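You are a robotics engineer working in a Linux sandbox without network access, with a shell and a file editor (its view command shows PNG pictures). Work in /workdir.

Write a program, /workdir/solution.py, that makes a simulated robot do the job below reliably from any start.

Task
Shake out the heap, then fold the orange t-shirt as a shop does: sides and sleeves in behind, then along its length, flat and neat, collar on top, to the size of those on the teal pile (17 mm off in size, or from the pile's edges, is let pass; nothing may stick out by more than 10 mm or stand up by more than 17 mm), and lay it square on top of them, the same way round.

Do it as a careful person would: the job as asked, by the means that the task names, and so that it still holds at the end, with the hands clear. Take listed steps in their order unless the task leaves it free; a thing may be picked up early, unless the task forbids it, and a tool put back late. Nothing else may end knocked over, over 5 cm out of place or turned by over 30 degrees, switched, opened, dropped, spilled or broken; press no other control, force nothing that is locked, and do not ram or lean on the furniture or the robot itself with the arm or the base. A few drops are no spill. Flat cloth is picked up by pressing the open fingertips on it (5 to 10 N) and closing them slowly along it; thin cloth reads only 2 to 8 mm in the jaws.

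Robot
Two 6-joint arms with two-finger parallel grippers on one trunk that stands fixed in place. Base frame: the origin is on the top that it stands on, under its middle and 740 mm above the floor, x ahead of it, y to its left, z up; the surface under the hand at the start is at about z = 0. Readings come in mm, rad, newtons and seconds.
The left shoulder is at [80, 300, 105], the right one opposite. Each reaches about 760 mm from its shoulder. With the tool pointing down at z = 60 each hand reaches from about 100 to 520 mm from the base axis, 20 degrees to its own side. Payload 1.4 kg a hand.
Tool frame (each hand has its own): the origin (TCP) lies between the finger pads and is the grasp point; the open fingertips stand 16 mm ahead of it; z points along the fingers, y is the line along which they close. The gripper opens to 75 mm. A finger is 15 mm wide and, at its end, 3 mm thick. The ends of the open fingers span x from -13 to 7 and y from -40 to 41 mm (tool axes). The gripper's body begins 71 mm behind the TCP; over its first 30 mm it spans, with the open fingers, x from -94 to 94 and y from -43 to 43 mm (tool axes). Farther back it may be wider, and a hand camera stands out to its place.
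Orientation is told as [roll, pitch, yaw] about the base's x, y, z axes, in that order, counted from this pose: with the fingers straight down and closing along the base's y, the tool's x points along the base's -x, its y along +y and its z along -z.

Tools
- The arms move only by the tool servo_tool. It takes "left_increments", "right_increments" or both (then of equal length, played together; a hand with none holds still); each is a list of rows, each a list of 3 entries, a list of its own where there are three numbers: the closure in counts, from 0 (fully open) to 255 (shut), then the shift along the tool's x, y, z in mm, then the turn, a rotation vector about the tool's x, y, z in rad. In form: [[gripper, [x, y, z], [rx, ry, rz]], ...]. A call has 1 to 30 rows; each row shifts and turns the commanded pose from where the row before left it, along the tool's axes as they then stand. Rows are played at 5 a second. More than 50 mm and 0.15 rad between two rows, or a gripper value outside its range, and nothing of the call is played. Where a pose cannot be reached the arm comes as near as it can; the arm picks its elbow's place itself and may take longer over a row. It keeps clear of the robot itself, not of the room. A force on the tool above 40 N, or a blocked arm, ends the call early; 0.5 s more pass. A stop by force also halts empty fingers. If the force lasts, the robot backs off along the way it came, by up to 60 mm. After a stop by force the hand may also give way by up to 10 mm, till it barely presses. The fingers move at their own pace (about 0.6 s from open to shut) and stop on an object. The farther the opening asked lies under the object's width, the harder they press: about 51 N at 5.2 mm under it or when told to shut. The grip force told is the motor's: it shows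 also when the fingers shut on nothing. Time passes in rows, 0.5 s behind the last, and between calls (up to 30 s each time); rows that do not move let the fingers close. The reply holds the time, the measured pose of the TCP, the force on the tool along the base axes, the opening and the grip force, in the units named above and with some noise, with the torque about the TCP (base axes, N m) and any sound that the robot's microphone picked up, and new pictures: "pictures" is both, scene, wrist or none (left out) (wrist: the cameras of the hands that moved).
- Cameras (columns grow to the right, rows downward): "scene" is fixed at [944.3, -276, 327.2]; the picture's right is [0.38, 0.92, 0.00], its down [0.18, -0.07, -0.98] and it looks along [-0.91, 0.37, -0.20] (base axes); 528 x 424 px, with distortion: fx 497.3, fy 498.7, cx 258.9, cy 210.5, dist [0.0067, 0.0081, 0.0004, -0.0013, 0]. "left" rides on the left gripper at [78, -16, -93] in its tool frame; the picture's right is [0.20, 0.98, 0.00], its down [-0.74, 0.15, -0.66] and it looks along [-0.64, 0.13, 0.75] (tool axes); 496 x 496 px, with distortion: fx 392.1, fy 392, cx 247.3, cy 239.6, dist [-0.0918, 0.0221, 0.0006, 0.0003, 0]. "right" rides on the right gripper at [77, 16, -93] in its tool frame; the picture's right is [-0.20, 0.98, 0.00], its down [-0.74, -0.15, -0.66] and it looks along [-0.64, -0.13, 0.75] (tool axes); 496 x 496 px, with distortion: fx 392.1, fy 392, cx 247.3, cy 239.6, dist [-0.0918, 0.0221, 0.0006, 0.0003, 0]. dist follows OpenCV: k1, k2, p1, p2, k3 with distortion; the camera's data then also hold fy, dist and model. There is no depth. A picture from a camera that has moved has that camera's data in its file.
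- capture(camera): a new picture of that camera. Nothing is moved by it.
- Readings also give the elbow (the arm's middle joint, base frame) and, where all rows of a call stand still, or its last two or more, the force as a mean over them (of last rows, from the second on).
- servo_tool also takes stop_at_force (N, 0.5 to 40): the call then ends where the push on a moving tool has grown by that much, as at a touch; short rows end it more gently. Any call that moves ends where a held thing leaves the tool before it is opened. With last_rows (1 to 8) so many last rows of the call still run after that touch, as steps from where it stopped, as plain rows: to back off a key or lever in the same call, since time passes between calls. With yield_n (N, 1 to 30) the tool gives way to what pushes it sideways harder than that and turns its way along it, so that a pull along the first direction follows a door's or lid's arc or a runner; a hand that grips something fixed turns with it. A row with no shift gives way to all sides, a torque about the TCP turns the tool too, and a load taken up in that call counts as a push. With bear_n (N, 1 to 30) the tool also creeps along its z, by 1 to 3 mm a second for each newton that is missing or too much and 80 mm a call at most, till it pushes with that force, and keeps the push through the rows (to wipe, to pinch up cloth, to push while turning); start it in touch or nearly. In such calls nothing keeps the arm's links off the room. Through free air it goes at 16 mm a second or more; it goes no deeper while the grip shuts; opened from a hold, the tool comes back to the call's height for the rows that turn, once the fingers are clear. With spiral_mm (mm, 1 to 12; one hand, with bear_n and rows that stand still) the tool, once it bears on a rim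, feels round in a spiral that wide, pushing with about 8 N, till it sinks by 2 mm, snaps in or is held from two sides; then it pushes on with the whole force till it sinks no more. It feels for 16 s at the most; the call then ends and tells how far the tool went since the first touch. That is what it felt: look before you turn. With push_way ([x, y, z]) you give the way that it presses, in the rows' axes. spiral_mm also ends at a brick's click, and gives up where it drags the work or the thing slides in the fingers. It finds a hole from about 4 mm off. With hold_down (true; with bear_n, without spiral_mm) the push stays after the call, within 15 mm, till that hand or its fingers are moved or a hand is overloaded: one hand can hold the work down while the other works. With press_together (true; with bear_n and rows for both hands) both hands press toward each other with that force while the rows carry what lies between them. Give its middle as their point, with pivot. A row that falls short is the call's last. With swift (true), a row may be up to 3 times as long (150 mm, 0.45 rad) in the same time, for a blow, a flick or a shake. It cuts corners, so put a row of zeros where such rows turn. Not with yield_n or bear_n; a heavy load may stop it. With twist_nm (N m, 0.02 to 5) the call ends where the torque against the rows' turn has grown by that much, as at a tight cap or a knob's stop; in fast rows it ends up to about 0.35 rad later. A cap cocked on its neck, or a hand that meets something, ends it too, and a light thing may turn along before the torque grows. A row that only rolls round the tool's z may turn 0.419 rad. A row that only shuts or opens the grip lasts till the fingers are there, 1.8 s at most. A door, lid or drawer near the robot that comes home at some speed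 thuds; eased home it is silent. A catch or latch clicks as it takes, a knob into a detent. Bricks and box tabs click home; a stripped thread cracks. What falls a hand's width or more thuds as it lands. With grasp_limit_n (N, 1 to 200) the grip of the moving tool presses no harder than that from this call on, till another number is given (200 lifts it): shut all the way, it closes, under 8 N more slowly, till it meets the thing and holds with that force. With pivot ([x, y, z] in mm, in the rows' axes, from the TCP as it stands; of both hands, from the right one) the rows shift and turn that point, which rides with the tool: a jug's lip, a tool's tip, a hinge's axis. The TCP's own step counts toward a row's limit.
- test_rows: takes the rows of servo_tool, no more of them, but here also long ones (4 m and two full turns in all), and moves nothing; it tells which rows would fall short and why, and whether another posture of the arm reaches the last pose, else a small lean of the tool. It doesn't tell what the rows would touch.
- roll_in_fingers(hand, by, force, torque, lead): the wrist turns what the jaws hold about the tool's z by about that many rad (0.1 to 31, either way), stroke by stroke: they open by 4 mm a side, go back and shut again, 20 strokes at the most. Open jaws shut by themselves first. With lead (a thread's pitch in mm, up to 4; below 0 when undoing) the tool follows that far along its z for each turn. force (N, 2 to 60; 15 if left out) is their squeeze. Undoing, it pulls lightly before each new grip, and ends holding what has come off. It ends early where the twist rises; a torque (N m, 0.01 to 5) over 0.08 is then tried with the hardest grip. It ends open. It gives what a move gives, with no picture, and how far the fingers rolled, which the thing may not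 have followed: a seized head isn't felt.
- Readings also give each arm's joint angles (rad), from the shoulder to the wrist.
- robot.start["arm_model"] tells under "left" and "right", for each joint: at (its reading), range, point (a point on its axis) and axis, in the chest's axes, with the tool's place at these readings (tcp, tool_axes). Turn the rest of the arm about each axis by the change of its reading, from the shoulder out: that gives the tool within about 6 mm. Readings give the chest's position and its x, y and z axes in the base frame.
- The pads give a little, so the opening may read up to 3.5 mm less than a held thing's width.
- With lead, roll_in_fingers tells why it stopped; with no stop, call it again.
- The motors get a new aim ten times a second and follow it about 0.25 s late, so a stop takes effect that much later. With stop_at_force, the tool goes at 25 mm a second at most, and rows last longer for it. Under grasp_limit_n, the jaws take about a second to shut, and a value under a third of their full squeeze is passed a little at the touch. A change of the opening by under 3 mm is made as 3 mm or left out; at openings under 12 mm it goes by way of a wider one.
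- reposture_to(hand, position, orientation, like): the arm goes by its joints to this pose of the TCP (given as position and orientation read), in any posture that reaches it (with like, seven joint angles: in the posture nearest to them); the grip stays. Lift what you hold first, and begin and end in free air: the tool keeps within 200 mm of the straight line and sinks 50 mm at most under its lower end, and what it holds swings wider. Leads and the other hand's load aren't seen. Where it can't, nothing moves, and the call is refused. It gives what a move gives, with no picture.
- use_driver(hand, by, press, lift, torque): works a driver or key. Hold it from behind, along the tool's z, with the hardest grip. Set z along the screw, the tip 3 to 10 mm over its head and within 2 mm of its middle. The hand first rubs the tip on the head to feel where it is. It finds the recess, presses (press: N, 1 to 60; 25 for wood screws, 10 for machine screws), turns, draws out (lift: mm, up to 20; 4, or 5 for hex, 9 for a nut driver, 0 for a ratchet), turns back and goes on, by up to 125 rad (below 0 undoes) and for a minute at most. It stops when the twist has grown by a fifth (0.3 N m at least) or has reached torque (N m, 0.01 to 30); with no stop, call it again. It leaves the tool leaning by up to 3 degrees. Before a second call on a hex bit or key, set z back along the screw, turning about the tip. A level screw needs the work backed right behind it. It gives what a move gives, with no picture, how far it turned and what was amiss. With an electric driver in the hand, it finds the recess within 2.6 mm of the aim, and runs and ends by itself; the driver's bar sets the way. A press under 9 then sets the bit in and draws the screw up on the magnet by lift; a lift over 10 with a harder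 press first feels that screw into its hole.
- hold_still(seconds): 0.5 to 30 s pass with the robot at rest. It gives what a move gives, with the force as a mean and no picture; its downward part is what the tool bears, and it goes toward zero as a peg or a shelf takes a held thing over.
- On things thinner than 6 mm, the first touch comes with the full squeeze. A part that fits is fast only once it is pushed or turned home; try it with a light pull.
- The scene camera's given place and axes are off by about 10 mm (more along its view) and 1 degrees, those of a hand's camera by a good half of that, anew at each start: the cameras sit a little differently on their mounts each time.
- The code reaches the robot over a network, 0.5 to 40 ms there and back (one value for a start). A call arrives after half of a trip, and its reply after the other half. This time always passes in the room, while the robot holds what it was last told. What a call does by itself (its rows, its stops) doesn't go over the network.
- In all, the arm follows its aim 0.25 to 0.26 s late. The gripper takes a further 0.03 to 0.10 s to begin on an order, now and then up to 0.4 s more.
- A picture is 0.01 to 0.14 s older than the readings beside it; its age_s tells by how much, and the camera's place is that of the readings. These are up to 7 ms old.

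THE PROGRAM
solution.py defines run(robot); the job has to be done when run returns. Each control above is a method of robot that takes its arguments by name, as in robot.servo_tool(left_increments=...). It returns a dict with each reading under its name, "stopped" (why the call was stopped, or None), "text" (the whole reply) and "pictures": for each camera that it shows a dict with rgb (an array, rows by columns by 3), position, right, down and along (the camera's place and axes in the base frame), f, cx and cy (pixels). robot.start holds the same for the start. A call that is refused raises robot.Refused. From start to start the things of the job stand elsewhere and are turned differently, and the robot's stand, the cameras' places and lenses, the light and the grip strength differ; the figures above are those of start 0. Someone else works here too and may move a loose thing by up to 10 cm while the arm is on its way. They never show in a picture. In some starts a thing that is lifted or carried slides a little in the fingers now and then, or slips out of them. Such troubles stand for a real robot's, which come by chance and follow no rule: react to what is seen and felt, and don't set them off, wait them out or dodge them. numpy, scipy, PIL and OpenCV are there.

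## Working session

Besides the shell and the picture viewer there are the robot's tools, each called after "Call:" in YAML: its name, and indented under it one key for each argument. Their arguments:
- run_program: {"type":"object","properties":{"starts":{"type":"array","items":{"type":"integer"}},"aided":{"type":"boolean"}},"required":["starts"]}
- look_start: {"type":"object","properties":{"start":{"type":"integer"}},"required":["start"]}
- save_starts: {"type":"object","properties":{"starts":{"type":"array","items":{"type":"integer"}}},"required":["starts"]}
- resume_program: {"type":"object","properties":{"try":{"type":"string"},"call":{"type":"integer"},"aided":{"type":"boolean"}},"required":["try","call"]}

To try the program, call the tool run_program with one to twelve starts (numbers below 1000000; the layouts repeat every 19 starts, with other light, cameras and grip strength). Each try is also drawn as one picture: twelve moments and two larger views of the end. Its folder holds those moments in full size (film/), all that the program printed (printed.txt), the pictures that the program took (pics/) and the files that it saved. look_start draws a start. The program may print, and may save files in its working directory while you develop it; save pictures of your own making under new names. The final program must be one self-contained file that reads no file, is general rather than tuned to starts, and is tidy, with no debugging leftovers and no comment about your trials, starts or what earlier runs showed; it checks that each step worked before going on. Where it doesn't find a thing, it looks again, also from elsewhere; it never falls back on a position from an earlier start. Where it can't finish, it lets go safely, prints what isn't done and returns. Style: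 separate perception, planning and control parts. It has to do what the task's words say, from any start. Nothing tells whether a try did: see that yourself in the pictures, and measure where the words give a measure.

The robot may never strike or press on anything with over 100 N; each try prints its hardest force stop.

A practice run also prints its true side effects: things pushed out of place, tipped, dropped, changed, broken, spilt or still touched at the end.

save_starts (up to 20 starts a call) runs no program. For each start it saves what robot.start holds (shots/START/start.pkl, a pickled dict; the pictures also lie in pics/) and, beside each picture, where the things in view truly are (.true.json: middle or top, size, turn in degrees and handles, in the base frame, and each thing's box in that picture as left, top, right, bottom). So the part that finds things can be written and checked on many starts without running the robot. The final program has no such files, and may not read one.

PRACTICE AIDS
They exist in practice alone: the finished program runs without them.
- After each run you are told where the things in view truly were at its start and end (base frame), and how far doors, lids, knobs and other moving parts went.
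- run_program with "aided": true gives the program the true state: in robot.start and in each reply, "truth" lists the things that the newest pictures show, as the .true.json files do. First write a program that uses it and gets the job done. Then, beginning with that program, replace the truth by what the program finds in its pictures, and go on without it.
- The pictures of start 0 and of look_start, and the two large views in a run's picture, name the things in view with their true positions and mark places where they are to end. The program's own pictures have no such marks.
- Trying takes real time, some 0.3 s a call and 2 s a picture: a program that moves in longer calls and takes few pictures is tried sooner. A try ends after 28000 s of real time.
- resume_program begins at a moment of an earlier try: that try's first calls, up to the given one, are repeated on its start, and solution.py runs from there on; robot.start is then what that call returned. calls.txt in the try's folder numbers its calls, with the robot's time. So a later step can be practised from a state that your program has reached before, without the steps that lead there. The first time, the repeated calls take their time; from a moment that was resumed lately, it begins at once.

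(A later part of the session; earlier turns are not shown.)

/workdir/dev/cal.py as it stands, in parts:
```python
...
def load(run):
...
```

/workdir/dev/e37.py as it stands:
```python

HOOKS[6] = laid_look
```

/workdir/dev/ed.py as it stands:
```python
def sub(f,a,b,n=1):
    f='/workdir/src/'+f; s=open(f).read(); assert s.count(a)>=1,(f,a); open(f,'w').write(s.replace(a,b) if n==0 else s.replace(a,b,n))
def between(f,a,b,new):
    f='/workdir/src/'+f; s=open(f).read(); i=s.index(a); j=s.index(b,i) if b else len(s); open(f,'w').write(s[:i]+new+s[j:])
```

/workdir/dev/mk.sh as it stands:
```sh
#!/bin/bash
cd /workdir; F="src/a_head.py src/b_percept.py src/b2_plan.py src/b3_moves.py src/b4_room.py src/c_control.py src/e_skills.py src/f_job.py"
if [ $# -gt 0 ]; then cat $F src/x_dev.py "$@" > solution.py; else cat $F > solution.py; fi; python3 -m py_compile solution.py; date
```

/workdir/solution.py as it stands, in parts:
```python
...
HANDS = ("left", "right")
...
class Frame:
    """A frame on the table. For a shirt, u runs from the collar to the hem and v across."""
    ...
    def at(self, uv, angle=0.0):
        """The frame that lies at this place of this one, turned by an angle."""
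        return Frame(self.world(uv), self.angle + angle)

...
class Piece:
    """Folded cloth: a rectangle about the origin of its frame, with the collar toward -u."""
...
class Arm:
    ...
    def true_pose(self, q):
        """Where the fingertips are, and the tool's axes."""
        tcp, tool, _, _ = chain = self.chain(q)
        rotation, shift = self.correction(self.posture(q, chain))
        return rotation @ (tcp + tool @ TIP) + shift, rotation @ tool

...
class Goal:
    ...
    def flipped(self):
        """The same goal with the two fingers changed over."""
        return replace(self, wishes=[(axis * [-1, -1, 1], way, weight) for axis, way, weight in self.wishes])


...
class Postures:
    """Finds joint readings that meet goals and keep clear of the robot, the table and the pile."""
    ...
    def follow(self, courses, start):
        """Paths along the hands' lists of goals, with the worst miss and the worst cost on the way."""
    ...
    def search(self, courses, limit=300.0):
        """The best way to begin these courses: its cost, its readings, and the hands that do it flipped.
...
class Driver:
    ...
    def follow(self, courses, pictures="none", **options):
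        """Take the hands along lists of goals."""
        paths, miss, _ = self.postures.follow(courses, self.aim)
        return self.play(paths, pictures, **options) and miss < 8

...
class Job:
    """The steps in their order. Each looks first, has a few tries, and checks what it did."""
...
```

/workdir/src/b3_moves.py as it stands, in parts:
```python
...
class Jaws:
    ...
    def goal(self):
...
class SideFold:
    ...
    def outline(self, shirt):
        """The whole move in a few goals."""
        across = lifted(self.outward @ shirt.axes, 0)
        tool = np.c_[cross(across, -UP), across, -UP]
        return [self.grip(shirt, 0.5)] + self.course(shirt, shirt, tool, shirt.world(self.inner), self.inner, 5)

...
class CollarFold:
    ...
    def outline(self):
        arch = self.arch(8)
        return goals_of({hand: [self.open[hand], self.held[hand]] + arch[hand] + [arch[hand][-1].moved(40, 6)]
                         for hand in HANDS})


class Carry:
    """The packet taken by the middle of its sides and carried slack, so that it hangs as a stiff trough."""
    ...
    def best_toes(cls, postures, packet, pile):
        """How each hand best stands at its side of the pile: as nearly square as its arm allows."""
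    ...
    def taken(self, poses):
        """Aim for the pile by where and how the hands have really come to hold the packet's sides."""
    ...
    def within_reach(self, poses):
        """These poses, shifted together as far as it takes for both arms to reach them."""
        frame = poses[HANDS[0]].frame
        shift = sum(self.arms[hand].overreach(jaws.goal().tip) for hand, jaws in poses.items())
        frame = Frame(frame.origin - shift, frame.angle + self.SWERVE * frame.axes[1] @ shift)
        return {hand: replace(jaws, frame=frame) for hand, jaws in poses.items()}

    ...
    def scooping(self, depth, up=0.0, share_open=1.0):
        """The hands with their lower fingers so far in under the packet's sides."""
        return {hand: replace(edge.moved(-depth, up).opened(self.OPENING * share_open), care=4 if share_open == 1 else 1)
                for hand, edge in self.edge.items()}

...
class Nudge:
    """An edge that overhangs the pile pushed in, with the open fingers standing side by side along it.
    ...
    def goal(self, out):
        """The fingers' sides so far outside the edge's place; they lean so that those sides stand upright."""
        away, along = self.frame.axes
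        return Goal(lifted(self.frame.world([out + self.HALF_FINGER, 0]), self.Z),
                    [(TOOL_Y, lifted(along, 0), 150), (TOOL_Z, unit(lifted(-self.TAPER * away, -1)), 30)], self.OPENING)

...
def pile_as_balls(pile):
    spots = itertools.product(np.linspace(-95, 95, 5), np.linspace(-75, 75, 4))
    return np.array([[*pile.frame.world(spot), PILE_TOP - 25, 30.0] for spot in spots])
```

Call:
run_program:
  starts: [76,77,79,80,84,85,86,88,90,91,92,94]
  aided: true

```text
start 76: the program ran to its end; ended at 323 s after 157 calls; force stops 0; side effects: none; picture: runs/053_start76/film.png
truly, at the start (base frame, mm): orange t-shirt middle [287.0, 12.0, 2.0], its own corners (two of the hem, then the upper outer ends) [[547.0, 129.0, 2.0], [481.0, -197.0, 2.0], [124.0, -212.0, 3.0], [225.0, 282.0, 3.0]], the middle of its top edge [88.0, 53.0, 2.0], 100% lying open; folded teal t-shirt middle [335.0, 462.0, 31.0], turned 76.0 degrees; folded teal t-shirt middle [326.0, 462.0, 10.0], turned 74.0 degrees
truly, at the end (base frame, mm): orange t-shirt middle [422.0, -10.0, 13.0], its own corners (two of the hem, then the upper outer ends) [[515.0, 38.0, 6.0], [484.0, -89.0, 6.0], [467.0, 29.0, 19.0], [433.0, -53.0, 12.0]], the middle of its top edge [533.0, -35.0, 2.0], 28% lying open; folded teal t-shirt middle [335.0, 462.0, 31.0], turned 76.0 degrees; folded teal t-shirt middle [326.0, 462.0, 10.0], turned 74.0 degrees
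TROUBLE KeyError('left')

start 77: the program ran to its end; ended at 335 s after 162 calls; force stops 0; side effects: none; picture: runs/053_start77/film.png
truly, at the start (base frame, mm): orange t-shirt middle [302.0, -85.0, 2.0], its own corners (two of the hem, then the upper outer ends) [[525.0, 92.0, 2.0], [541.0, -241.0, 2.0], [199.0, -343.0, 3.0], [175.0, 161.0, 3.0]], the middle of its top edge [99.0, -95.0, 2.0], 100% lying open; folded teal t-shirt middle [360.0, 358.0, 31.0], turned 72.0 degrees; folded teal t-shirt middle [350.0, 356.0, 10.0], turned 69.0 degrees
truly, at the end (base frame, mm): orange t-shirt middle [440.0, -8.0, 13.0], its own corners (two of the hem, then the upper outer ends) [[521.0, 59.0, 6.0], [512.0, -81.0, 5.0], [481.0, 42.0, 21.0], [442.0, -30.0, 5.0]], the middle of its top edge [555.0, 1.0, 2.0], 28% lying open; folded teal t-shirt middle [360.0, 358.0, 31.0], turned 72.0 degrees; folded teal t-shirt middle [350.0, 356.0, 10.0], turned 69.0 degrees
TROUBLE KeyError('left')

start 79: the program ran to its end; ended at 406 s after 163 calls; force stops 0; side effects: none; picture: runs/053_start79/film.png
truly, at the start (base frame, mm): orange t-shirt middle [399.0, -358.0, 2.0], its own corners (two of the hem, then the upper outer ends) [[443.0, -76.0, 2.0], [680.0, -310.0, 2.0], [498.0, -617.0, 3.0], [138.0, -262.0, 3.0]], the middle of its top edge [256.0, -502.0, 2.0], 100% lying open; folded teal t-shirt middle [250.0, 57.0, 31.0], turned 132.0 degrees; folded teal t-shirt middle [243.0, 50.0, 10.0], turned 130.0 degrees
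truly, at the end (base frame, mm): orange t-shirt middle [485.0, -256.0, 14.0], its own corners (two of the hem, then the upper outer ends) [[559.0, -187.0, 6.0], [566.0, -313.0, 5.0], [527.0, -216.0, 24.0], [446.0, -251.0, 5.0]], the middle of its top edge [601.0, -232.0, 2.0], 27% lying open; folded teal t-shirt middle [250.0, 57.0, 31.0], turned 132.0 degrees; folded teal t-shirt middle [243.0, 50.0, 10.0], turned 130.0 degrees
TROUBLE KeyError('left')

start 80: the program ran to its end; ended at 297 s after 146 calls; force stops 0; side effects: none; picture: runs/053_start80/film.png
truly, at the start (base frame, mm): orange t-shirt middle [291.0, -32.0, 2.0], its own corners (two of the hem, then the upper outer ends) [[520.0, 138.0, 2.0], [525.0, -195.0, 2.0], [180.0, -286.0, 3.0], [172.0, 218.0, 3.0]], the middle of its top edge [88.0, -35.0, 2.0], 100% lying open; folded teal t-shirt middle [257.0, 483.0, 31.0], turned 71.0 degrees; folded teal t-shirt middle [248.0, 481.0, 10.0], turned 69.0 degrees
truly, at the end (base frame, mm): orange t-shirt middle [429.0, -34.0, 14.0], its own corners (two of the hem, then the upper outer ends) [[513.0, 30.0, 6.0], [508.0, -107.0, 5.0], [470.0, 22.0, 24.0], [413.0, -63.0, 8.0]], the middle of its top edge [540.0, -33.0, -7.0], 26% lying open; folded teal t-shirt middle [257.0, 483.0, 31.0], turned 71.0 degrees; folded teal t-shirt middle [248.0, 481.0, 10.0], turned 69.0 degrees
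TROUBLE KeyError('left')

start 84: the program ran to its end; ended at 314 s after 150 calls; force stops 0; side effects: none; picture: runs/053_start84/film.png
truly, at the start (base frame, mm): orange t-shirt middle [298.0, -3.0, 2.0], its own corners (two of the hem, then the upper outer ends) [[553.0, 124.0, 2.0], [500.0, -204.0, 2.0], [144.0, -234.0, 3.0], [225.0, 264.0, 3.0]], the middle of its top edge [98.0, 29.0, 2.0], 100% lying open; folded teal t-shirt middle [388.0, 449.0, 31.0], turned 66.0 degrees; folded teal t-shirt middle [379.0, 444.0, 10.0], turned 64.0 degrees
truly, at the end (base frame, mm): orange t-shirt middle [436.0, -29.0, 12.0], its own corners (two of the hem, then the upper outer ends) [[525.0, 21.0, 6.0], [497.0, -114.0, 5.0], [491.0, 16.0, 20.0], [435.0, -26.0, 5.0]], the middle of its top edge [551.0, -54.0, 2.0], 28% lying open; folded teal t-shirt middle [388.0, 449.0, 31.0], turned 66.0 degrees; folded teal t-shirt middle [379.0, 444.0, 10.0], turned 64.0 degrees
TROUBLE KeyError('left')

start 85: the program ran to its end; ended at 314 s after 154 calls; force stops 0; side effects: none; picture: runs/053_start85/film.png
truly, at the start (base frame, mm): orange t-shirt middle [277.0, 8.0, 2.0], its own corners (two of the hem, then the upper outer ends) [[520.0, 157.0, 2.0], [495.0, -175.0, 2.0], [143.0, -235.0, 3.0], [181.0, 269.0, 3.0]], the middle of its top edge [75.0, 24.0, 2.0], 100% lying open; folded teal t-shirt middle [272.0, 439.0, 31.0], turned 125.0 degrees; folded teal t-shirt middle [268.0, 434.0, 10.0], turned 123.0 degrees
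truly, at the end (base frame, mm): orange t-shirt middle [418.0, -5.0, 14.0], its own corners (two of the hem, then the upper outer ends) [[506.0, 48.0, 6.0], [489.0, -78.0, 10.0], [463.0, 58.0, 19.0], [406.0, -26.0, 5.0]], the middle of its top edge [530.0, -14.0, 2.0], 26% lying open; folded teal t-shirt middle [272.0, 439.0, 31.0], turned 125.0 degrees; folded teal t-shirt middle [268.0, 434.0, 10.0], turned 123.0 degrees
TROUBLE KeyError('left')

start 86: the program ran to its end; ended at 339 s after 167 calls; force stops 0; side effects: none; picture: runs/053_start86/film.png
truly, at the start (base frame, mm): orange t-shirt middle [295.0, -71.0, 2.0], its own corners (two of the hem, then the upper outer ends) [[497.0, 131.0, 2.0], [550.0, -198.0, 2.0], [222.0, -339.0, 3.0], [141.0, 159.0, 3.0]], the middle of its top edge [95.0, -104.0, 2.0], 100% lying open; folded teal t-shirt middle [302.0, 387.0, 31.0], turned 63.0 degrees; folded teal t-shirt middle [293.0, 383.0, 10.0], turned 61.0 degrees
truly, at the end (base frame, mm): orange t-shirt middle [419.0, -3.0, 13.0], its own corners (two of the hem, then the upper outer ends) [[494.0, 77.0, 6.0], [505.0, -57.0, 5.0], [451.0, 47.0, 24.0], [399.0, 11.0, 10.0]], the middle of its top edge [531.0, 9.0, 2.0], 28% lying open; folded teal t-shirt middle [302.0, 387.0, 31.0], turned 63.0 degrees; folded teal t-shirt middle [293.0, 383.0, 10.0], turned 61.0 degrees
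TROUBLE KeyError('left')

start 88: the program ran to its end; ended at 331 s after 161 calls; force stops 0; side effects: none; picture: runs/053_start88/film.png
truly, at the start (base frame, mm): orange t-shirt middle [294.0, -8.0, 2.0], its own corners (two of the hem, then the upper outer ends) [[543.0, 131.0, 2.0], [505.0, -200.0, 2.0], [152.0, -246.0, 3.0], [208.0, 255.0, 3.0]], the middle of its top edge [92.0, 14.0, 2.0], 100% lying open; folded teal t-shirt middle [400.0, 511.0, 31.0], turned 73.0 degrees; folded teal t-shirt middle [390.0, 510.0, 10.0], turned 71.0 degrees
truly, at the end (base frame, mm): orange t-shirt middle [419.0, -15.0, 13.0], its own corners (two of the hem, then the upper outer ends) [[512.0, 46.0, 6.0], [499.0, -82.0, 5.0], [458.0, 2.0, 13.0], [400.0, -19.0, 5.0]], the middle of its top edge [531.0, -25.0, 2.0], 27% lying open
TROUBLE KeyError('left')

start 90: the program ran to its end; ended at 371 s after 170 calls; force stops 0; side effects: none; picture: runs/053_start90/film.png
truly, at the start (base frame, mm): orange t-shirt middle [334.0, -156.0, 2.0], its own corners (two of the hem, then the upper outer ends) [[558.0, 21.0, 2.0], [573.0, -312.0, 2.0], [231.0, -414.0, 3.0], [208.0, 91.0, 3.0]], the middle of its top edge [131.0, -165.0, 2.0], 100% lying open; folded teal t-shirt middle [386.0, 287.0, 31.0], turned 98.0 degrees; folded teal t-shirt middle [375.0, 277.0, 10.0], turned 95.0 degrees
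truly, at the end (base frame, mm): orange t-shirt middle [454.0, -83.0, 12.0], its own corners (two of the hem, then the upper outer ends) [[542.0, -24.0, 6.0], [537.0, -155.0, 5.0], [495.0, -28.0, 19.0], [451.0, -118.0, 9.0]], the middle of its top edge [569.0, -85.0, 2.0], 27% lying open; folded teal t-shirt middle [386.0, 287.0, 31.0], turned 98.0 degrees; folded teal t-shirt middle [375.0, 277.0, 10.0], turned 95.0 degrees
TROUBLE KeyError('left')

start 91: the program ran to its end; ended at 341 s after 166 calls; force stops 0; side effects: none; picture: runs/053_start91/film.png
truly, at the start (base frame, mm): orange t-shirt middle [285.0, -42.0, 2.0], its own corners (two of the hem, then the upper outer ends) [[504.0, 140.0, 2.0], [528.0, -192.0, 2.0], [188.0, -302.0, 3.0], [152.0, 201.0, 3.0]], the middle of its top edge [83.0, -57.0, 2.0], 100% lying open; folded teal t-shirt middle [339.0, 419.0, 31.0], turned 122.0 degrees; folded teal t-shirt middle [334.0, 414.0, 10.0], turned 119.0 degrees
truly, at the end (base frame, mm): orange t-shirt middle [435.0, -5.0, 13.0], its own corners (two of the hem, then the upper outer ends) [[509.0, 62.0, 5.0], [511.0, -76.0, 6.0], [471.0, 58.0, 18.0], [428.0, -15.0, 5.0]], the middle of its top edge [555.0, 1.0, 2.0], 27% lying open; folded teal t-shirt middle [339.0, 419.0, 31.0], turned 122.0 degrees; folded teal t-shirt middle [334.0, 414.0, 10.0], turned 119.0 degrees
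TROUBLE KeyError('left')

start 92: the program ran to its end; ended at 425 s after 166 calls; force stops 0; side effects: none; picture: runs/053_start92/film.png
truly, at the start (base frame, mm): orange t-shirt middle [463.0, -340.0, 2.0], its own corners (two of the hem, then the upper outer ends) [[446.0, -55.0, 2.0], [727.0, -233.0, 2.0], [614.0, -572.0, 3.0], [188.0, -301.0, 3.0]], the middle of its top edge [354.0, -511.0, 2.0], 100% lying open; folded teal t-shirt middle [219.0, 76.0, 31.0], turned 150.0 degrees; folded teal t-shirt middle [221.0, 60.0, 10.0], turned 147.0 degrees
truly, at the end (base frame, mm): orange t-shirt middle [471.0, -190.0, 15.0], its own corners (two of the hem, then the upper outer ends) [[522.0, -111.0, 5.0], [569.0, -221.0, 8.0], [498.0, -121.0, 18.0], [448.0, -219.0, 5.0]], the middle of its top edge [575.0, -139.0, 4.0], 27% lying open; folded teal t-shirt middle [219.0, 76.0, 31.0], turned 150.0 degrees; folded teal t-shirt middle [221.0, 60.0, 10.0], turned 147.0 degrees
TROUBLE KeyError('left')

start 94: the program ran to its end; ended at 385 s after 144 calls; force stops 0; side effects: none; picture: runs/053_start94/film.png
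truly, at the start (base frame, mm): orange t-shirt middle [458.0, -324.0, 2.0], its own corners (two of the hem, then the upper outer ends) [[452.0, -39.0, 2.0], [727.0, -227.0, 2.0], [601.0, -562.0, 3.0], [185.0, -276.0, 3.0]], the middle of its top edge [343.0, -491.0, 2.0], 100% lying open; folded teal t-shirt middle [215.0, 96.0, 31.0], turned 131.0 degrees; folded teal t-shirt middle [208.0, 89.0, 10.0], turned 128.0 degrees
truly, at the end (base frame, mm): orange t-shirt middle [495.0, -221.0, 14.0], its own corners (two of the hem, then the upper outer ends) [[552.0, -139.0, 6.0], [590.0, -247.0, 5.0], [533.0, -164.0, 20.0], [463.0, -227.0, 17.0]], the middle of its top edge [595.0, -177.0, 6.0], 26% lying open; folded teal t-shirt middle [215.0, 96.0, 31.0], turned 131.0 degrees; folded teal t-shirt middle [208.0, 89.0, 10.0], turned 128.0 degrees
TROUBLE KeyError('left')
```

```bash
cd /workdir && python3 - <<'EOF'
exec(open('dev/ed.py').read())
sub('b3_moves.py','frame = poses[HANDS[0]].frame','frame = next(iter(poses.values())).frame')
EOF
dev/mk.sh; cat > dev/t1.py <<'EOF'
import pickle,glob,sys
exec(open('/workdir/solution.py').read())
np.set_printoptions(precision=1,suppress=True)
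class R: pass
for d in sys.argv[1:]:
    s=pickle.load(open(f'/workdir/runs/{d}/state6.pkl','rb')); r=R(); r.start=s['start']
    job=Job(r); dr=job.driver
    for h in HANDS: dr.arms[h].errors=s['errors'][h]
    pile,packet=(Piece(Frame(v[0],v[1]),v[2],v[3]) for v in (s['pile'],s['packet']))
    dr.postures.obstacles=pile_as_balls(pile)
    toes=Carry.best_toes(Postures(dr.arms),packet,pile); print(d,toes,s['toes'])
    c=Carry(dr.arms,packet,pile,s['toes'],6.0)
    cost,q,fl=dr.postures.search(c.outline()); print(cost,fl)
    g={h:[j.goal().flipped() if h in fl else j.goal()]*2 for h,j in c.scooping(c.BITE,0,0).items()}
    p,_,_=dr.postures.follow(g,q)
    print({h:(round(j.u,1),round(j.toe,2),round(j.frame.angle,2)) for h,j in c.laid.items()})
    c.taken({h:dr.arms[h].true_pose(p[h][-1][0]) for h in HANDS})
    print({h:(round(j.u,1),round(j.toe,2),round(j.frame.angle,2)) for h,j in c.laid.items()}, dr.postures.search(c.outline())[0])
    for a,dep in ((np.pi/2,pile.width),(-np.pi/2,pile.width),(0,pile.length)):
        n=Nudge(pile.frame.at([0,0],a).at([dep/2,30]),8.)
        print('nudge',[round(dr.postures.search({h:n.outline()})[0],1) for h in HANDS])
EOF
python3 dev/t1.py 052_start69 052_start73 052_start67
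```

```text
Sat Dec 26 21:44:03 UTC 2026
052_start69 {'left': np.float64(0.8000000000000002), 'right': np.float64(1.1102230246251565e-16)} {'left': np.float64(0.8000000000000002), 'right': np.float64(1.1102230246251565e-16)}
32.08613489903871 ['right']
{'left': (-6.0, np.float64(0.8), np.float64(-0.22)), 'right': (-6.0, np.float64(0.0), np.float64(-0.22))}
{'left': (np.float64(-6.1), np.float64(0.82), np.float64(-0.22)), 'right': (np.float64(-5.6), np.float64(-0.16), np.float64(-0.22))} 32.850710087387
nudge [np.float64(11.7), inf]
nudge [np.float64(0.1), inf]
nudge [np.float64(17.7), inf]
052_start73 {'left': np.float64(1.1102230246251565e-16), 'right': np.float64(0.20000000000000007)} {'left': np.float64(1.1102230246251565e-16), 'right': np.float64(0.20000000000000007)}
42.16070539086721 []
{'left': (-6.0, np.float64(0.0), np.float64(1.04)), 'right': (-6.0, np.float64(0.2), np.float64(1.04))}
{'left': (np.float64(-6.6), np.float64(0.21), np.float64(1.04)), 'right': (np.float64(-6.4), np.float64(0.31), np.float64(1.04))} 49.84202553237342
nudge [np.float64(0.3), np.float64(3.3)]
nudge [np.float64(5.1), np.float64(0.2)]
nudge [np.float64(0.3), np.float64(21.2)]
052_start67 {'left': np.float64(0.8000000000000002), 'right': np.float64(-0.39999999999999997)} {'left': np.float64(0.8000000000000002), 'right': np.float64(-0.39999999999999997)}
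32.435430431131266 []
{'left': (-6.0, np.float64(0.8), np.float64(-0.45)), 'right': (-6.0, np.float64(-0.4), np.float64(-0.45))}
{'left': (np.float64(-6.2), np.float64(0.83), np.float64(-0.45)), 'right': (np.float64(-6.5), np.float64(-0.25), np.float64(-0.45))} 38.17731708094094
nudge [np.float64(0.5), inf]
nudge [np.float64(0.3), np.float64(14.3)]
nudge [np.float64(3.0), np.float64(217.8)]
```

```bash
cd /workdir && dev/mk.sh dev/e37.py; for d in runs/053*; do echo $d $(grep -c FAIL $d/log.txt) $(grep -E "R   (nip|pinch)" $d/log.txt | tr -d '\n'); done
```

```text
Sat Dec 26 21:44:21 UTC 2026
runs/053_start76 0 R pinch 90 [3.8, 75.1]R pinch 110 [4.3, 74.8]R nip 134 True [2.9, 3.2]
runs/053_start77 0 R pinch 98 [74.9, 3.6]R pinch 118 [74.9, 4.4]R nip 141 True [3.6, 3.6]
runs/053_start79 0 R pinch 87 [74.9, 4.0]R pinch 105 [74.9, 2.6]R nip 140 True [2.6, 2.6]
runs/053_start80 0 R pinch 80 [75.0, 2.6]R pinch 100 [75.0, 3.2]R nip 123 True [3.2, 3.6]
runs/053_start84 0 R pinch 80 [3.7, 75.0]R pinch 100 [3.8, 74.6]R nip 127 True [4.0, 4.4]
runs/053_start85 0 R pinch 81 [74.9, 2.9]R pinch 102 [3.5, 74.9]R nip 128 True [2.9, 2.6]
runs/053_start86 0 R pinch 101 [75.0, 4.0]R pinch 122 [2.4, 75.0]R nip 144 True [3.2, 3.2]
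runs/053_start88 0 R pinch 93 [75.0, 2.2]R pinch 114 [3.5, 75.0]R nip 138 True [3.6, 3.1]
runs/053_start90 0 R pinch 89 [74.9, 4.2]R pinch 109 [74.9, 3.8]R nip 147 True [3.1, 3.1]
runs/053_start91 0 R pinch 96 [74.9, 4.5]R pinch 117 [4.5, 74.9]R nip 143 True [3.1, 3.1]
runs/053_start92 0 R pinch 89 [75.0, 2.9]R pinch 107 [75.0, 4.0]R nip 143 True [4.2, 4.4]
runs/053_start94 0 R pinch 70 [74.9, 3.4]R pinch 88 [74.9, 3.9]R nip 121 True [4.2, 3.1]
```

Call:
run_program:
  starts: [76,77,79,80,84,85,86,88,90,91,92,94]
  aided: true

```text
start 76: the program ran to its end; ended at 498 s after 203 calls; force stops 0; side effects: none; picture: runs/054_start76/film.png
truly, at the start (base frame, mm): orange t-shirt middle [287.0, 12.0, 2.0], its own corners (two of the hem, then the upper outer ends) [[547.0, 129.0, 2.0], [481.0, -197.0, 2.0], [124.0, -212.0, 3.0], [225.0, 282.0, 3.0]], the middle of its top edge [88.0, 53.0, 2.0], 100% lying open; folded teal t-shirt middle [335.0, 462.0, 31.0], turned 76.0 degrees; folded teal t-shirt middle [326.0, 462.0, 10.0], turned 74.0 degrees
truly, at the end (base frame, mm): orange t-shirt middle [346.0, 457.0, 55.0], its own corners (two of the hem, then the upper outer ends) [[262.0, 406.0, 47.0], [292.0, 536.0, 43.0], [301.0, 416.0, 63.0], [352.0, 485.0, 48.0]], the middle of its top edge [239.0, 479.0, 43.0], 26% lying open; folded teal t-shirt middle [335.0, 462.0, 31.0], turned 76.0 degrees; folded teal t-shirt middle [326.0, 462.0, 10.0], turned 74.0 degrees
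The shirt lies on the pile, 214 by 194 mm; its edges are at most 12 mm off the pile's.

start 77: the program ran to its end; ended at 391 s after 168 calls; force stops 0; side effects: none; picture: runs/054_start77/film.png
truly, at the start (base frame, mm): orange t-shirt middle [302.0, -85.0, 2.0], its own corners (two of the hem, then the upper outer ends) [[525.0, 92.0, 2.0], [541.0, -241.0, 2.0], [199.0, -343.0, 3.0], [175.0, 161.0, 3.0]], the middle of its top edge [99.0, -95.0, 2.0], 100% lying open; folded teal t-shirt middle [360.0, 358.0, 31.0], turned 72.0 degrees; folded teal t-shirt middle [350.0, 356.0, 10.0], turned 69.0 degrees
truly, at the end (base frame, mm): orange t-shirt middle [370.0, 355.0, 55.0], its own corners (two of the hem, then the upper outer ends) [[284.0, 320.0, 46.0], [313.0, 444.0, 48.0], [311.0, 313.0, 67.0], [381.0, 353.0, 46.0]], the middle of its top edge [265.0, 386.0, 43.0], 26% lying open
The shirt lies on the pile, 220 by 188 mm; its edges are at most 7 mm off the pile's.

start 79: the program ran to its end; ended at 581 s after 204 calls; force stops 0; side effects: none; picture: runs/054_start79/film.png
truly, at the start (base frame, mm): orange t-shirt middle [399.0, -358.0, 2.0], its own corners (two of the hem, then the upper outer ends) [[443.0, -76.0, 2.0], [680.0, -310.0, 2.0], [498.0, -617.0, 3.0], [138.0, -262.0, 3.0]], the middle of its top edge [256.0, -502.0, 2.0], 100% lying open; folded teal t-shirt middle [250.0, 57.0, 31.0], turned 132.0 degrees; folded teal t-shirt middle [243.0, 50.0, 10.0], turned 130.0 degrees
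truly, at the end (base frame, mm): orange t-shirt middle [260.0, 62.0, 56.0], its own corners (two of the hem, then the upper outer ends) [[245.0, -33.0, 48.0], [165.0, 62.0, 47.0], [266.0, -11.0, 64.0], [286.0, 90.0, 48.0]], the middle of its top edge [179.0, -14.0, 43.0], 26% lying open; folded teal t-shirt middle [250.0, 57.0, 31.0], turned 132.0 degrees; folded teal t-shirt middle [243.0, 50.0, 10.0], turned 130.0 degrees
The shirt lies on the pile, 222 by 186 mm; its edges are at most 3 mm off the pile's.

start 80: the program ran to its end; ended at 535 s after 195 calls; force stops 0; side effects: none; picture: runs/054_start80/film.png
truly, at the start (base frame, mm): orange t-shirt middle [291.0, -32.0, 2.0], its own corners (two of the hem, then the upper outer ends) [[520.0, 138.0, 2.0], [525.0, -195.0, 2.0], [180.0, -286.0, 3.0], [172.0, 218.0, 3.0]], the middle of its top edge [88.0, -35.0, 2.0], 100% lying open; folded teal t-shirt middle [257.0, 483.0, 31.0], turned 71.0 degrees; folded teal t-shirt middle [248.0, 481.0, 10.0], turned 69.0 degrees
truly, at the end (base frame, mm): orange t-shirt middle [268.0, 482.0, 55.0], its own corners (two of the hem, then the upper outer ends) [[176.0, 440.0, 48.0], [215.0, 570.0, 47.0], [221.0, 424.0, 60.0], [289.0, 501.0, 49.0]], the middle of its top edge [159.0, 508.0, 43.0], 25% lying open; folded teal t-shirt middle [257.0, 483.0, 31.0], turned 71.0 degrees; folded teal t-shirt middle [248.0, 481.0, 10.0], turned 69.0 degrees
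The shirt lies on the pile, 219 by 189 mm; its edges are at most 13 mm off the pile's.

start 84: the program ran to its end; ended at 464 s after 192 calls; force stops 0; side effects: none; picture: runs/054_start84/film.png
truly, at the start (base frame, mm): orange t-shirt middle [298.0, -3.0, 2.0], its own corners (two of the hem, then the upper outer ends) [[553.0, 124.0, 2.0], [500.0, -204.0, 2.0], [144.0, -234.0, 3.0], [225.0, 264.0, 3.0]], the middle of its top edge [98.0, 29.0, 2.0], 100% lying open; folded teal t-shirt middle [388.0, 449.0, 31.0], turned 66.0 degrees; folded teal t-shirt middle [379.0, 444.0, 10.0], turned 64.0 degrees
truly, at the end (base frame, mm): orange t-shirt middle [404.0, 435.0, 54.0], its own corners (two of the hem, then the upper outer ends) [[312.0, 417.0, 48.0], [372.0, 524.0, 47.0], [339.0, 407.0, 61.0], [397.0, 489.0, 56.0]], the middle of its top edge [303.0, 487.0, 44.0], 27% lying open; folded teal t-shirt middle [389.0, 454.0, 31.0], turned 68.0 degrees; folded teal t-shirt middle [379.0, 448.0, 10.0], turned 65.0 degrees
The shirt lies on the pile, 224 by 195 mm; its edges are at most 12 mm off the pile's.

start 85: the program ran to its end; ended at 398 s after 162 calls; force stops 0; side effects: none; picture: runs/054_start85/film.png
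truly, at the start (base frame, mm): orange t-shirt middle [277.0, 8.0, 2.0], its own corners (two of the hem, then the upper outer ends) [[520.0, 157.0, 2.0], [495.0, -175.0, 2.0], [143.0, -235.0, 3.0], [181.0, 269.0, 3.0]], the middle of its top edge [75.0, 24.0, 2.0], 100% lying open; folded teal t-shirt middle [272.0, 439.0, 31.0], turned 125.0 degrees; folded teal t-shirt middle [268.0, 434.0, 10.0], turned 123.0 degrees
truly, at the end (base frame, mm): orange t-shirt middle [282.0, 450.0, 55.0], its own corners (two of the hem, then the upper outer ends) [[255.0, 359.0, 46.0], [179.0, 456.0, 44.0], [283.0, 375.0, 64.0], [286.0, 477.0, 51.0]], the middle of its top edge [194.0, 386.0, 43.0], 26% lying open; folded teal t-shirt middle [272.0, 439.0, 31.0], turned 125.0 degrees; folded teal t-shirt middle [268.0, 434.0, 10.0], turned 123.0 degrees
The shirt lies on the pile, 222 by 184 mm; its edges are at most 9 mm off the pile's.

start 86: the program ran to its end; ended at 438 s after 179 calls; force stops 0; side effects: none; picture: runs/054_start86/film.png
truly, at the start (base frame, mm): orange t-shirt middle [295.0, -71.0, 2.0], its own corners (two of the hem, then the upper outer ends) [[497.0, 131.0, 2.0], [550.0, -198.0, 2.0], [222.0, -339.0, 3.0], [141.0, 159.0, 3.0]], the middle of its top edge [95.0, -104.0, 2.0], 100% lying open; folded teal t-shirt middle [302.0, 387.0, 31.0], turned 63.0 degrees; folded teal t-shirt middle [293.0, 383.0, 10.0], turned 61.0 degrees
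truly, at the end (base frame, mm): orange t-shirt middle [307.0, 381.0, 54.0], its own corners (two of the hem, then the upper outer ends) [[203.0, 350.0, 48.0], [260.0, 466.0, 46.0], [248.0, 352.0, 64.0], [320.0, 362.0, 47.0]], the middle of its top edge [208.0, 429.0, 43.0], 27% lying open; folded teal t-shirt middle [302.0, 387.0, 31.0], turned 63.0 degrees; folded teal t-shirt middle [293.0, 383.0, 10.0], turned 61.0 degrees
The shirt lies on the pile, 225 by 194 mm; its edges are at most 7 mm off the pile's.

start 88: the program ran to its end; ended at 502 s after 204 calls; force stops 0; side effects: none; picture: runs/054_start88/film.png
truly, at the start (base frame, mm): orange t-shirt middle [294.0, -8.0, 2.0], its own corners (two of the hem, then the upper outer ends) [[543.0, 131.0, 2.0], [505.0, -200.0, 2.0], [152.0, -246.0, 3.0], [208.0, 255.0, 3.0]], the middle of its top edge [92.0, 14.0, 2.0], 100% lying open; folded teal t-shirt middle [400.0, 511.0, 31.0], turned 73.0 degrees; folded teal t-shirt middle [390.0, 510.0, 10.0], turned 71.0 degrees
truly, at the end (base frame, mm): orange t-shirt middle [412.0, 504.0, 55.0], its own corners (two of the hem, then the upper outer ends) [[332.0, 466.0, 47.0], [366.0, 571.0, 47.0], [371.0, 460.0, 60.0], [430.0, 530.0, 58.0]], the middle of its top edge [305.0, 544.0, 43.0], 26% lying open; folded teal t-shirt middle [400.0, 511.0, 31.0], turned 73.0 degrees
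The shirt lies on the pile, 220 by 184 mm; its edges are at most 7 mm off the pile's.

start 90: the program ran to its end; ended at 120 s after 48 calls; force stops 0; side effects: none; picture: runs/054_start90/film.png
truly, at the start (base frame, mm): orange t-shirt middle [334.0, -156.0, 2.0], its own corners (two of the hem, then the upper outer ends) [[558.0, 21.0, 2.0], [573.0, -312.0, 2.0], [231.0, -414.0, 3.0], [208.0, 91.0, 3.0]], the middle of its top edge [131.0, -165.0, 2.0], 100% lying open; folded teal t-shirt middle [386.0, 287.0, 31.0], turned 98.0 degrees; folded teal t-shirt middle [375.0, 277.0, 10.0], turned 95.0 degrees
truly, at the end (base frame, mm): orange t-shirt middle [307.0, -90.0, 2.0], its own corners (two of the hem, then the upper outer ends) [[559.0, 44.0, 2.0], [514.0, -286.0, 2.0], [159.0, -324.0, 2.0], [227.0, 175.0, 2.0]], the middle of its top edge [109.0, -62.0, 2.0], 100% lying open; folded teal t-shirt middle [386.0, 287.0, 31.0], turned 98.0 degrees; folded teal t-shirt middle [375.0, 277.0, 10.0], turned 95.0 degrees
TROUBLE Trouble('the way was blocked')

start 91: the program ran to its end; ended at 390 s after 165 calls; force stops 0; side effects: none; picture: runs/054_start91/film.png
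truly, at the start (base frame, mm): orange t-shirt middle [285.0, -42.0, 2.0], its own corners (two of the hem, then the upper outer ends) [[504.0, 140.0, 2.0], [528.0, -192.0, 2.0], [188.0, -302.0, 3.0], [152.0, 201.0, 3.0]], the middle of its top edge [83.0, -57.0, 2.0], 100% lying open; folded teal t-shirt middle [339.0, 419.0, 31.0], turned 122.0 degrees; folded teal t-shirt middle [334.0, 414.0, 10.0], turned 119.0 degrees
truly, at the end (base frame, mm): orange t-shirt middle [351.0, 427.0, 55.0], its own corners (two of the hem, then the upper outer ends) [[325.0, 342.0, 47.0], [257.0, 450.0, 47.0], [344.0, 355.0, 64.0], [367.0, 437.0, 51.0]], the middle of its top edge [259.0, 361.0, 43.0], 27% lying open; folded teal t-shirt middle [339.0, 419.0, 31.0], turned 122.0 degrees; folded teal t-shirt middle [334.0, 414.0, 10.0], turned 119.0 degrees
The shirt lies on the pile, 222 by 190 mm; its edges are at most 8 mm off the pile's.

start 92: the program ran to its end; ended at 719 s after 254 calls; force stops 0; side effects: none; picture: runs/054_start92/film.png
truly, at the start (base frame, mm): orange t-shirt middle [463.0, -340.0, 2.0], its own corners (two of the hem, then the upper outer ends) [[446.0, -55.0, 2.0], [727.0, -233.0, 2.0], [614.0, -572.0, 3.0], [188.0, -301.0, 3.0]], the middle of its top edge [354.0, -511.0, 2.0], 100% lying open; folded teal t-shirt middle [219.0, 76.0, 31.0], turned 150.0 degrees; folded teal t-shirt middle [221.0, 60.0, 10.0], turned 147.0 degrees
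truly, at the end (base frame, mm): orange t-shirt middle [225.0, 92.0, 54.0], its own corners (two of the hem, then the upper outer ends) [[240.0, 9.0, 47.0], [132.0, 63.0, 47.0], [249.0, 31.0, 63.0], [232.0, 117.0, 48.0]], the middle of its top edge [164.0, -9.0, 43.0], 27% lying open; folded teal t-shirt middle [219.0, 76.0, 31.0], turned 150.0 degrees; folded teal t-shirt middle [221.0, 60.0, 10.0], turned 147.0 degrees
The shirt lies on the pile, 228 by 195 mm; its edges are at most 9 mm off the pile's.

start 94: the program ran to its end; ended at 501 s after 178 calls; force stops 0; side effects: none; picture: runs/054_start94/film.png
truly, at the start (base frame, mm): orange t-shirt middle [458.0, -324.0, 2.0], its own corners (two of the hem, then the upper outer ends) [[452.0, -39.0, 2.0], [727.0, -227.0, 2.0], [601.0, -562.0, 3.0], [185.0, -276.0, 3.0]], the middle of its top edge [343.0, -491.0, 2.0], 100% lying open; folded teal t-shirt middle [215.0, 96.0, 31.0], turned 131.0 degrees; folded teal t-shirt middle [208.0, 89.0, 10.0], turned 128.0 degrees
truly, at the end (base frame, mm): orange t-shirt middle [232.0, 102.0, 55.0], its own corners (two of the hem, then the upper outer ends) [[207.0, 5.0, 49.0], [142.0, 87.0, 47.0], [223.0, 66.0, 52.0], [267.0, 120.0, 48.0]], the middle of its top edge [156.0, 27.0, 43.0], 26% lying open; folded teal t-shirt middle [215.0, 96.0, 31.0], turned 131.0 degrees; folded teal t-shirt middle [208.0, 89.0, 10.0], turned 128.0 degrees
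The shirt lies on the pile, 224 by 192 mm; its edges are at most 6 mm off the pile's.
```

```bash
cd /workdir; python3 dev/fin.py 054; python3 dev/q26.py 054_start7 054_start8 054_start91 054_start92 054_start94; grep -n "FAIL" runs/054*/log.txt | grep "R FAIL"; tail -30 runs/054_start90/log.txt | cut -c1-330
```

```text
76 ['227x184'] [0.8, 0.0] [7.0, 8.4] | L [-12 -13   2   2] c( -0   0) a-1.6 | F [ -4 -10   2   0] c( -3  -1) a-0.8 | F [ -3 -10   3   0] c( -4  -2) a-1.3 | F [ -4 -10   3   0] c( -3  -2) a-0.0 | F [ -4 -10   3   2] c( -3  -1) a-0.0 top ['88.0', '78.0', '76.0', '75.0', '75.0'] ['79.5', '76.5', '76.5', '76.5'] []
77 ['220x182'] [0.8, 0.0] [7.0, 8.1] | L [ -6 -10  -6   2] c( -2   4) a-0.0 | F [ -2  -6  -6   4] c( -2   5) a-0.0 top ['81.0', '74.0'] ['73.5'] []
79 ['221x178'] [0.4, 0.2] [7.6, 7.6] | L [ -4  -7   0  -4] c( -1  -2) a-2.2 | F [ -3  -4   4  -6] c( -0  -5) a-2.9 top ['84.0', '77.0'] ['73.5'] []
80 ['224x175'] [0.8, -0.2] [8.2, 7.1] | L [ -1 -15   0   1] c( -7   0) a-5.6 | F [  2 -12  -2   1] c( -7   2) a-6.1 | F [  2 -12  -1   1] c( -7   1) a-4.8 | F [  2 -12  -1   1] c( -7   1) a-4.8 | F [  2 -12  -1   1] c( -7   1) a-4.8 top ['89.0', '77.0', '76.0', '76.0', '76.0'] ['76.5', '75.', '76.5', '76.5'] []
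84 ['224x178'] [0.8, 0.0] [7.9, 8.6] | L [-21  10  12  -4] c( 15  -8) a 5.0 | F [-18  12  10  -1] c( 15  -6) a 6.3 | F [-15   8   1   5] c( 12   2) a 4.9 | F [-15  10   1   5] c( 12   2) a 3.6 top ['85.0', '78.0', '75.0', '73.0'] ['78.', '75.', '73.5'] []
85 ['221x177'] [0.2, 0.4] [7.4, 7.7] | L [ -9  -2 -11   4] c(  3   7) a-0.0 | F [ -8   0 -10   5] c(  4   7) a-0.0 top ['82.0', '73.0'] ['73.5'] []
86 ['217x188'] [0.8, -0.4] [6.8, 8.0] | L [  4 -12   2   2] c( -8   0) a-3.2 | F [  6 -10   4   0] c( -8  -2) a-2.9 top ['79.0', '74.0'] ['69.'] []
88 ['224x178'] [0.8, 0.0] [6.8, 8.5] | L [ -3 -13  -2   2] c( -5   2) a 2.2 | F [  0 -10  -3  -3] c( -5   0) a 0.9 | F [  2 -10  -4   0] c( -6   2) a 0.9 | F [  0  -8  -6   2] c( -4   4) a 0.9 top ['95.0', '78.0', '76.0', '74.0'] ['76.5', '75.', '72.'] []
90 [] None  |  top [] [] ["Trouble('the way was blocked') "]
91 ['227x184'] [0.2, 0.4] [7.7, 8.0] | L [ -8  -8  -4  12] c(  0   8) a-4.8 | F [ -4  -2  -4   7] c(  1   6) a-1.8 | F [ -4  -4  -4   6] c(  0   5) a-0.0 top ['88.0', '77.0', '77.0'] ['75.', '73.5'] []
92 ['228x183'] [0.0, 0.2] [7.7, 7.3] | L [ -9   0  -4   6] c(  5   5) a-0.0 | F [ -4   4  -2   7] c(  4   5) a-0.0 | F [ -4   4  -2   7] c(  4   5) a-0.0 | F [ -4   4  -2   6] c(  4   4) a-0.0 | F [ -4   4  -2   8] c(  4   6) a-0.0 top ['86.0', '74.0', '74.0', '74.0', '74.0'] ['76.5', '76.5', '75.', '75.'] []
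94 ['215x188'] [0.4, 0.0] [6.2, 8.1] | L [-16  -2   9  -4] c(  7  -7) a-0.9 | F [ -6   1  12  -6] c(  4  -9) a-2.2 | F [ -6   1   9  -6] c(  4  -8) a-2.8 top ['82.0', '74.0', '74.0'] ['73.5', '73.5'] []
start76 laid [0.8 1.3]   2.0 final   1.2 | hands   0.9 ( -3.1  -2.3) shift [ 7.6 -2.5] toes [46.3 -7.9] [48.1 -7.7] turn 0.52
start77 laid [-0.7  2.7]  -1.9 final  -1.7 | hands   0.2 ( -1.8  -1.6) shift [ 5.3 -0.8] toes [46.3  9.4] [46.4  9.3] turn 0.26
start79 laid [-0.7  1.6]  -0.3 final   0.2 | hands   0.6 (  0.7   1.3) shift [6.5 7.1] toes [16.1 19.1] [16.1 18. ] turn 1.14
start80 laid [-3.5  1.8]   7.2 final   5.3 | hands   2.2 ( -3.5  -1.3) shift [ 7.4 -2.6] toes [ 47.  -17.3] [ 48.9 -21.8] turn 0.38
start84 laid [  6.9 -12. ]  -6.0 final  -5.6 | hands   1.1 ( -3.4  -2.3) shift [  5.7 -10. ] toes [48.3  7.5] [49.7  7.1] turn -0.69
start85 laid [0.2 5.7]  -0.0 final  -0.8 | hands   0.1 (  0.5   0.7) shift [ 4.  -0.9] toes [18.  12.4] [17.2 12.4] turn 0.91
start86 laid [-2.2  1.9]   1.6 final   1.5 | hands   2.0 ( -5.0  -3.0) shift [ 7.8 -1.7] toes [ 46. -14.] [ 47.6 -18.6] turn 0.27
start88 laid [-3.9  0.2]  -1.4 final  -1.7 | hands 181.5 ( -3.2 178.3) shift [  6.8 -19.2] toes [45.8 -9.1] [-13.1  49.6] turn 0.45
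start91 laid [-3.   6.5]   2.4 final   1.2 | hands   0.5 (  0.7   1.1) shift [ 6.1 -0.8] toes [17.7 11.9] [17.4 12.1] turn 0.88
start92 laid [1.7 5.1]  -3.4 final  -4.2 | hands  -0.3 (  2.6   2.3) shift [7.3 2.6] toes [15.6 17.8] [10.5 17.7] turn 1.58
start94 laid [ 4.2 -4.1]  -1.6 final  -0.8 | hands  -0.1 (  0.1  -0.0) shift [7.5 3.7] toes [14.9  7.3] [15.6  6.9] turn 1.12
runs/054_start79/log.txt:250:R FAIL 177 travel<park<look_at None ["left hand out of reach, approached as far as the arm can: row 1 (row 1: the arm would meet the robot's body; short by 26.0 mm and 0.244 rad)"]
runs/054_start90/log.txt:57:R FAIL 38 travel<begin<slide None ['left hand out of reach, approached as far as the arm can: row 19 (row 19: the arm would meet the other arm; short by 21.0 mm and 0.105 rad)', 'right hand out of reach, approached as far as the arm can: row 19 (row 19: the arm would meet the other arm; short by 51.0 mm and 0.209 rad)']
runs/054_start90/log.txt:60:R FAIL 40 travel<begin<slide None ['left hand out of reach, approached as far as the arm can: row 1 (row 1: the arm would meet the other arm; short by 47.0 mm and 0.192 rad)']
runs/054_start90/log.txt:63:R FAIL 42 travel<begin<slide stopped in row 3 (right hand): the arm was blocked (forearm on the other arm); the commanded pose is now the measured one []
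runs/054_start90/log.txt:66:R FAIL 44 travel<begin<slide None ['left hand out of reach, approached as far as the arm can: row 1 (row 1: the arm would meet the other arm; short by 25.0 mm and 0.087 rad)']
  [30] travel<park<look_at          t=77.8 real=167 r aim[ 279.8 -408.9  196.9] off[ 0.4 -0.2  3.7] z[ 23 -14 -96] F[0.4 1.  1. ] e=1.58 w=74.9 
  [31] travel<look_from<look_at     t=80.2 real=170 l aim[ 171.5 -115.2  278.5] off[-0.4  2.   0.8] z[-12 -46 -88] F[-1.1  0.8 -0.2] e=0.97 w=74.9 
  [32] look_from<look_at<look_over  t=80.9 real=171 l aim[ 171.5 -115.2  278.5] off[-0.4  2.   0.8] z[-12 -46 -88] F[-0.7  0.2 -1.1] e=0.97 w=74.9 
  [33] travel<look_from<look_at     t=82.3 real=172 l aim[393.6  27.9 278.2] off[3.  2.5 3.2] z[ 16 -45 -88] F[-1.9  0.2 -1.2] e=0.95 w=74.9 
  [34] look_from<look_at<look_over  t=83.0 real=174 l aim[393.6  27.9 278.2] off[2.6 2.7 4. ] z[ 16 -45 -88] F[ 0.2  0.5 -1.7] e=0.95 w=74.9 
   match (108,-69,-0.12) 0.96 0.93
  [36] travel<look_from<look_at     t=91.1 real=181 l aim[ 175.9 -161.9  302.5] off[1.9 1.9 1.7] z[ 37 -44 -82] F[0.1 0.4 1.1] e=0.66 w=74.9 
  [37] look_from<look_at<fill_in    t=91.8 real=183 l aim[ 175.9 -161.9  302.5] off[1.9 1.9 1.7] z[ 37 -44 -82] F[-0.6 -0.5  0. ] e=0.66 w=74.9 
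R shirt 37 (107,-63,-0.14) [] 
R   shirt own [[433, 168, 2], [433, -165, 2], [87, -251, 2], [86, 252, 2]] corners [[433, 168], [86, 252], [87, -251], [433, -165]] neck [2. 1.] top 7.0 open 1.0
R slide 37 (322,-93,-0.14) -> (322,-11,0.06) {'left': ([177.0, 126.0], 1.6), 'right': ([-142.0, 126.0], 1.6)}
R   plan ['slide', 'slide_to'] 7 ['right']
  [38] travel<begin<slide           t=108.9 real=208 l aim[498.1  28.  124.5] off[0. 0. 0.] z[ 38  -8 -92] F[-2.   1.  -1.1] e=0.61 w=74.9 FAIL None ['left hand out of reach, approached as far as the arm can: row 19 (row 19: the arm would meet the other arm; short by 21.0 mm and 0.105 rad)', 'right hand out of reach, approached 
  [38] travel<begin<slide           t=108.9 real=208 r aim[291.5 -27.8 110.1] off[0. 0. 0.] z[ 15   2 -99] F[ 1.  -2.8 -0.4] e=1.60 w=74.9 FAIL None ['left hand out of reach, approached as far as the arm can: row 19 (row 19: the arm would meet the other arm; short by 21.0 mm and 0.105 rad)', 'right hand out of reach, approached 
R FAIL 38 travel<begin<slide None ['left hand out of reach, approached as far as the arm can: row 19 (row 19: the arm would meet the other arm; short by 21.0 mm and 0.105 rad)', 'right hand out of reach, approached as far as the arm can: row 19 (row 19: the arm would meet the other arm; short by 51.0 mm and 0.209 rad)']
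R anchor 39 left {'right'} [-0.1 -1.2 -0.9] 99, 1.635, -1.429]|right_elbow: [99.0, -234.0, 363.0]|the left forearm leant on something, up to 10 N|chest position: [0.2, -0.0, 104.8]|chest axes: [[1.0, 0.0, 0.0], [0.0, 1.0, 0.0], [0.0, 0.0, 1.0]]
  [40] travel<begin<slide           t=110.3 real=210 l aim[498.6  23.9 124.9] off[0. 0. 0.] z[ 39  -8 -92] F[-2.6  2.4 -0.6] e=0.61 w=74.9 FAIL None ['left hand out of reach, approached as far as the arm can: row 1 (row 1: the arm would meet the other arm; short by 47.0 mm and 0.192 rad)']
R FAIL 40 travel<begin<slide None ['left hand out of reach, approached as far as the arm can: row 1 (row 1: the arm would meet the other arm; short by 47.0 mm and 0.192 rad)']
R anchor 41 right {'left'} [ 1.6 -0.8  0.5] 96, 1.635, -1.433]|right_elbow: [98.9, -234.9, 363.0]|the right forearm leant on something, up to 7 N|chest position: [0.2, -0.0, 104.8]|chest axes: [[1.0, 0.0, 0.0], [0.0, 1.0, 0.0], [0.0, 0.0, 1.0]]
  [42] travel<begin<slide           t=112.0 real=212 r aim[272.6 -35.6 110.1] off[0. 0. 0.] z[ 14  -3 -99] F[ 0.4 -0.9 -0.3] e=1.64 w=74.9 FAIL stopped in row 3 (right hand): the arm was blocked (forearm on the other arm); the commanded pose is now the measured one []
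R FAIL 42 travel<begin<slide stopped in row 3 (right hand): the arm was blocked (forearm on the other arm); the commanded pose is now the measured one []
R anchor 43 left {'right'} [-0.6  2.8 -7.4] 75]|right_elbow: [91.8, -239.0, 364.1]|the left forearm leant on something, up to 5 N|chest position: [0.2, -0.0, 104.8]|chest axes: [[1.0, 0.0, 0.0], [0.0, 1.0, 0.0], [0.0, 0.0, 1.0]]|stops so far: 1
  [44] travel<begin<slide           t=113.7 real=214 l aim[510.3  18.6 104.1] off[0. 0. 0.] z[ 39  -8 -92] F[-2.9  1.4 -1.4] e=0.61 w=74.9 FAIL None ['left hand out of reach, approached as far as the arm can: row 1 (row 1: the arm would meet the other arm; short by 25.0 mm and 0.087 rad)']
R FAIL 44 travel<begin<slide None ['left hand out of reach, approached as far as the arm can: row 1 (row 1: the arm would meet the other arm; short by 25.0 mm and 0.087 rad)']
R anchor 45 right {'left'} [-1.1 -0.7 -0.5] s: [1.086, 0.188, 0.0, 1.639, 1.26, 1.658, -1.475]|right_elbow: [91.8, -239.0, 364.1]|chest position: [0.2, -0.0, 104.8]|chest axes: [[1.0, 0.0, 0.0], [0.0, 1.0, 0.0], [0.0, 0.0, 1.0]]|stops so far: 1
  [46] travel<begin<slide           t=115.5 real=216 r aim[199.3  51.2  73. ] off[ 1.1 -4.9 -3.4] z[ 21  -3 -98] F[ 0.4 -1.2  0.1] e=1.60 w=74.9 
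R TROUBLE Trouble('the way was blocked') 
R anchor 47 left set() [ 0.3  1.6 -5.1] les: [1.398, 0.351, 0.0, 1.6, 1.148, 1.724, -1.55]|right_elbow: [79.0, -191.1, 353.2]|chest position: [0.2, -0.0, 104.8]|chest axes: [[1.0, 0.0, 0.0], [0.0, 1.0, 0.0], [0.0, 0.0, 1.0]]|stops so far: 1
  [48] travel<park<put_down         t=120.3 real=220 l aim[281.  403.2 194.3] off[4.5 2.  0.9] z[ 19  11 -98] F[1.3 0.2 0.7] e=1.58 w=74.9 
  [48] travel<park<put_down         t=120.3 real=220 r aim[ 279.8 -408.9  196.9] off[ 1.2 -3.7  0.9] z[ 22 -15 -96] F[ 0.3 -0.5  1.2] e=1.59 w=74.9 
```

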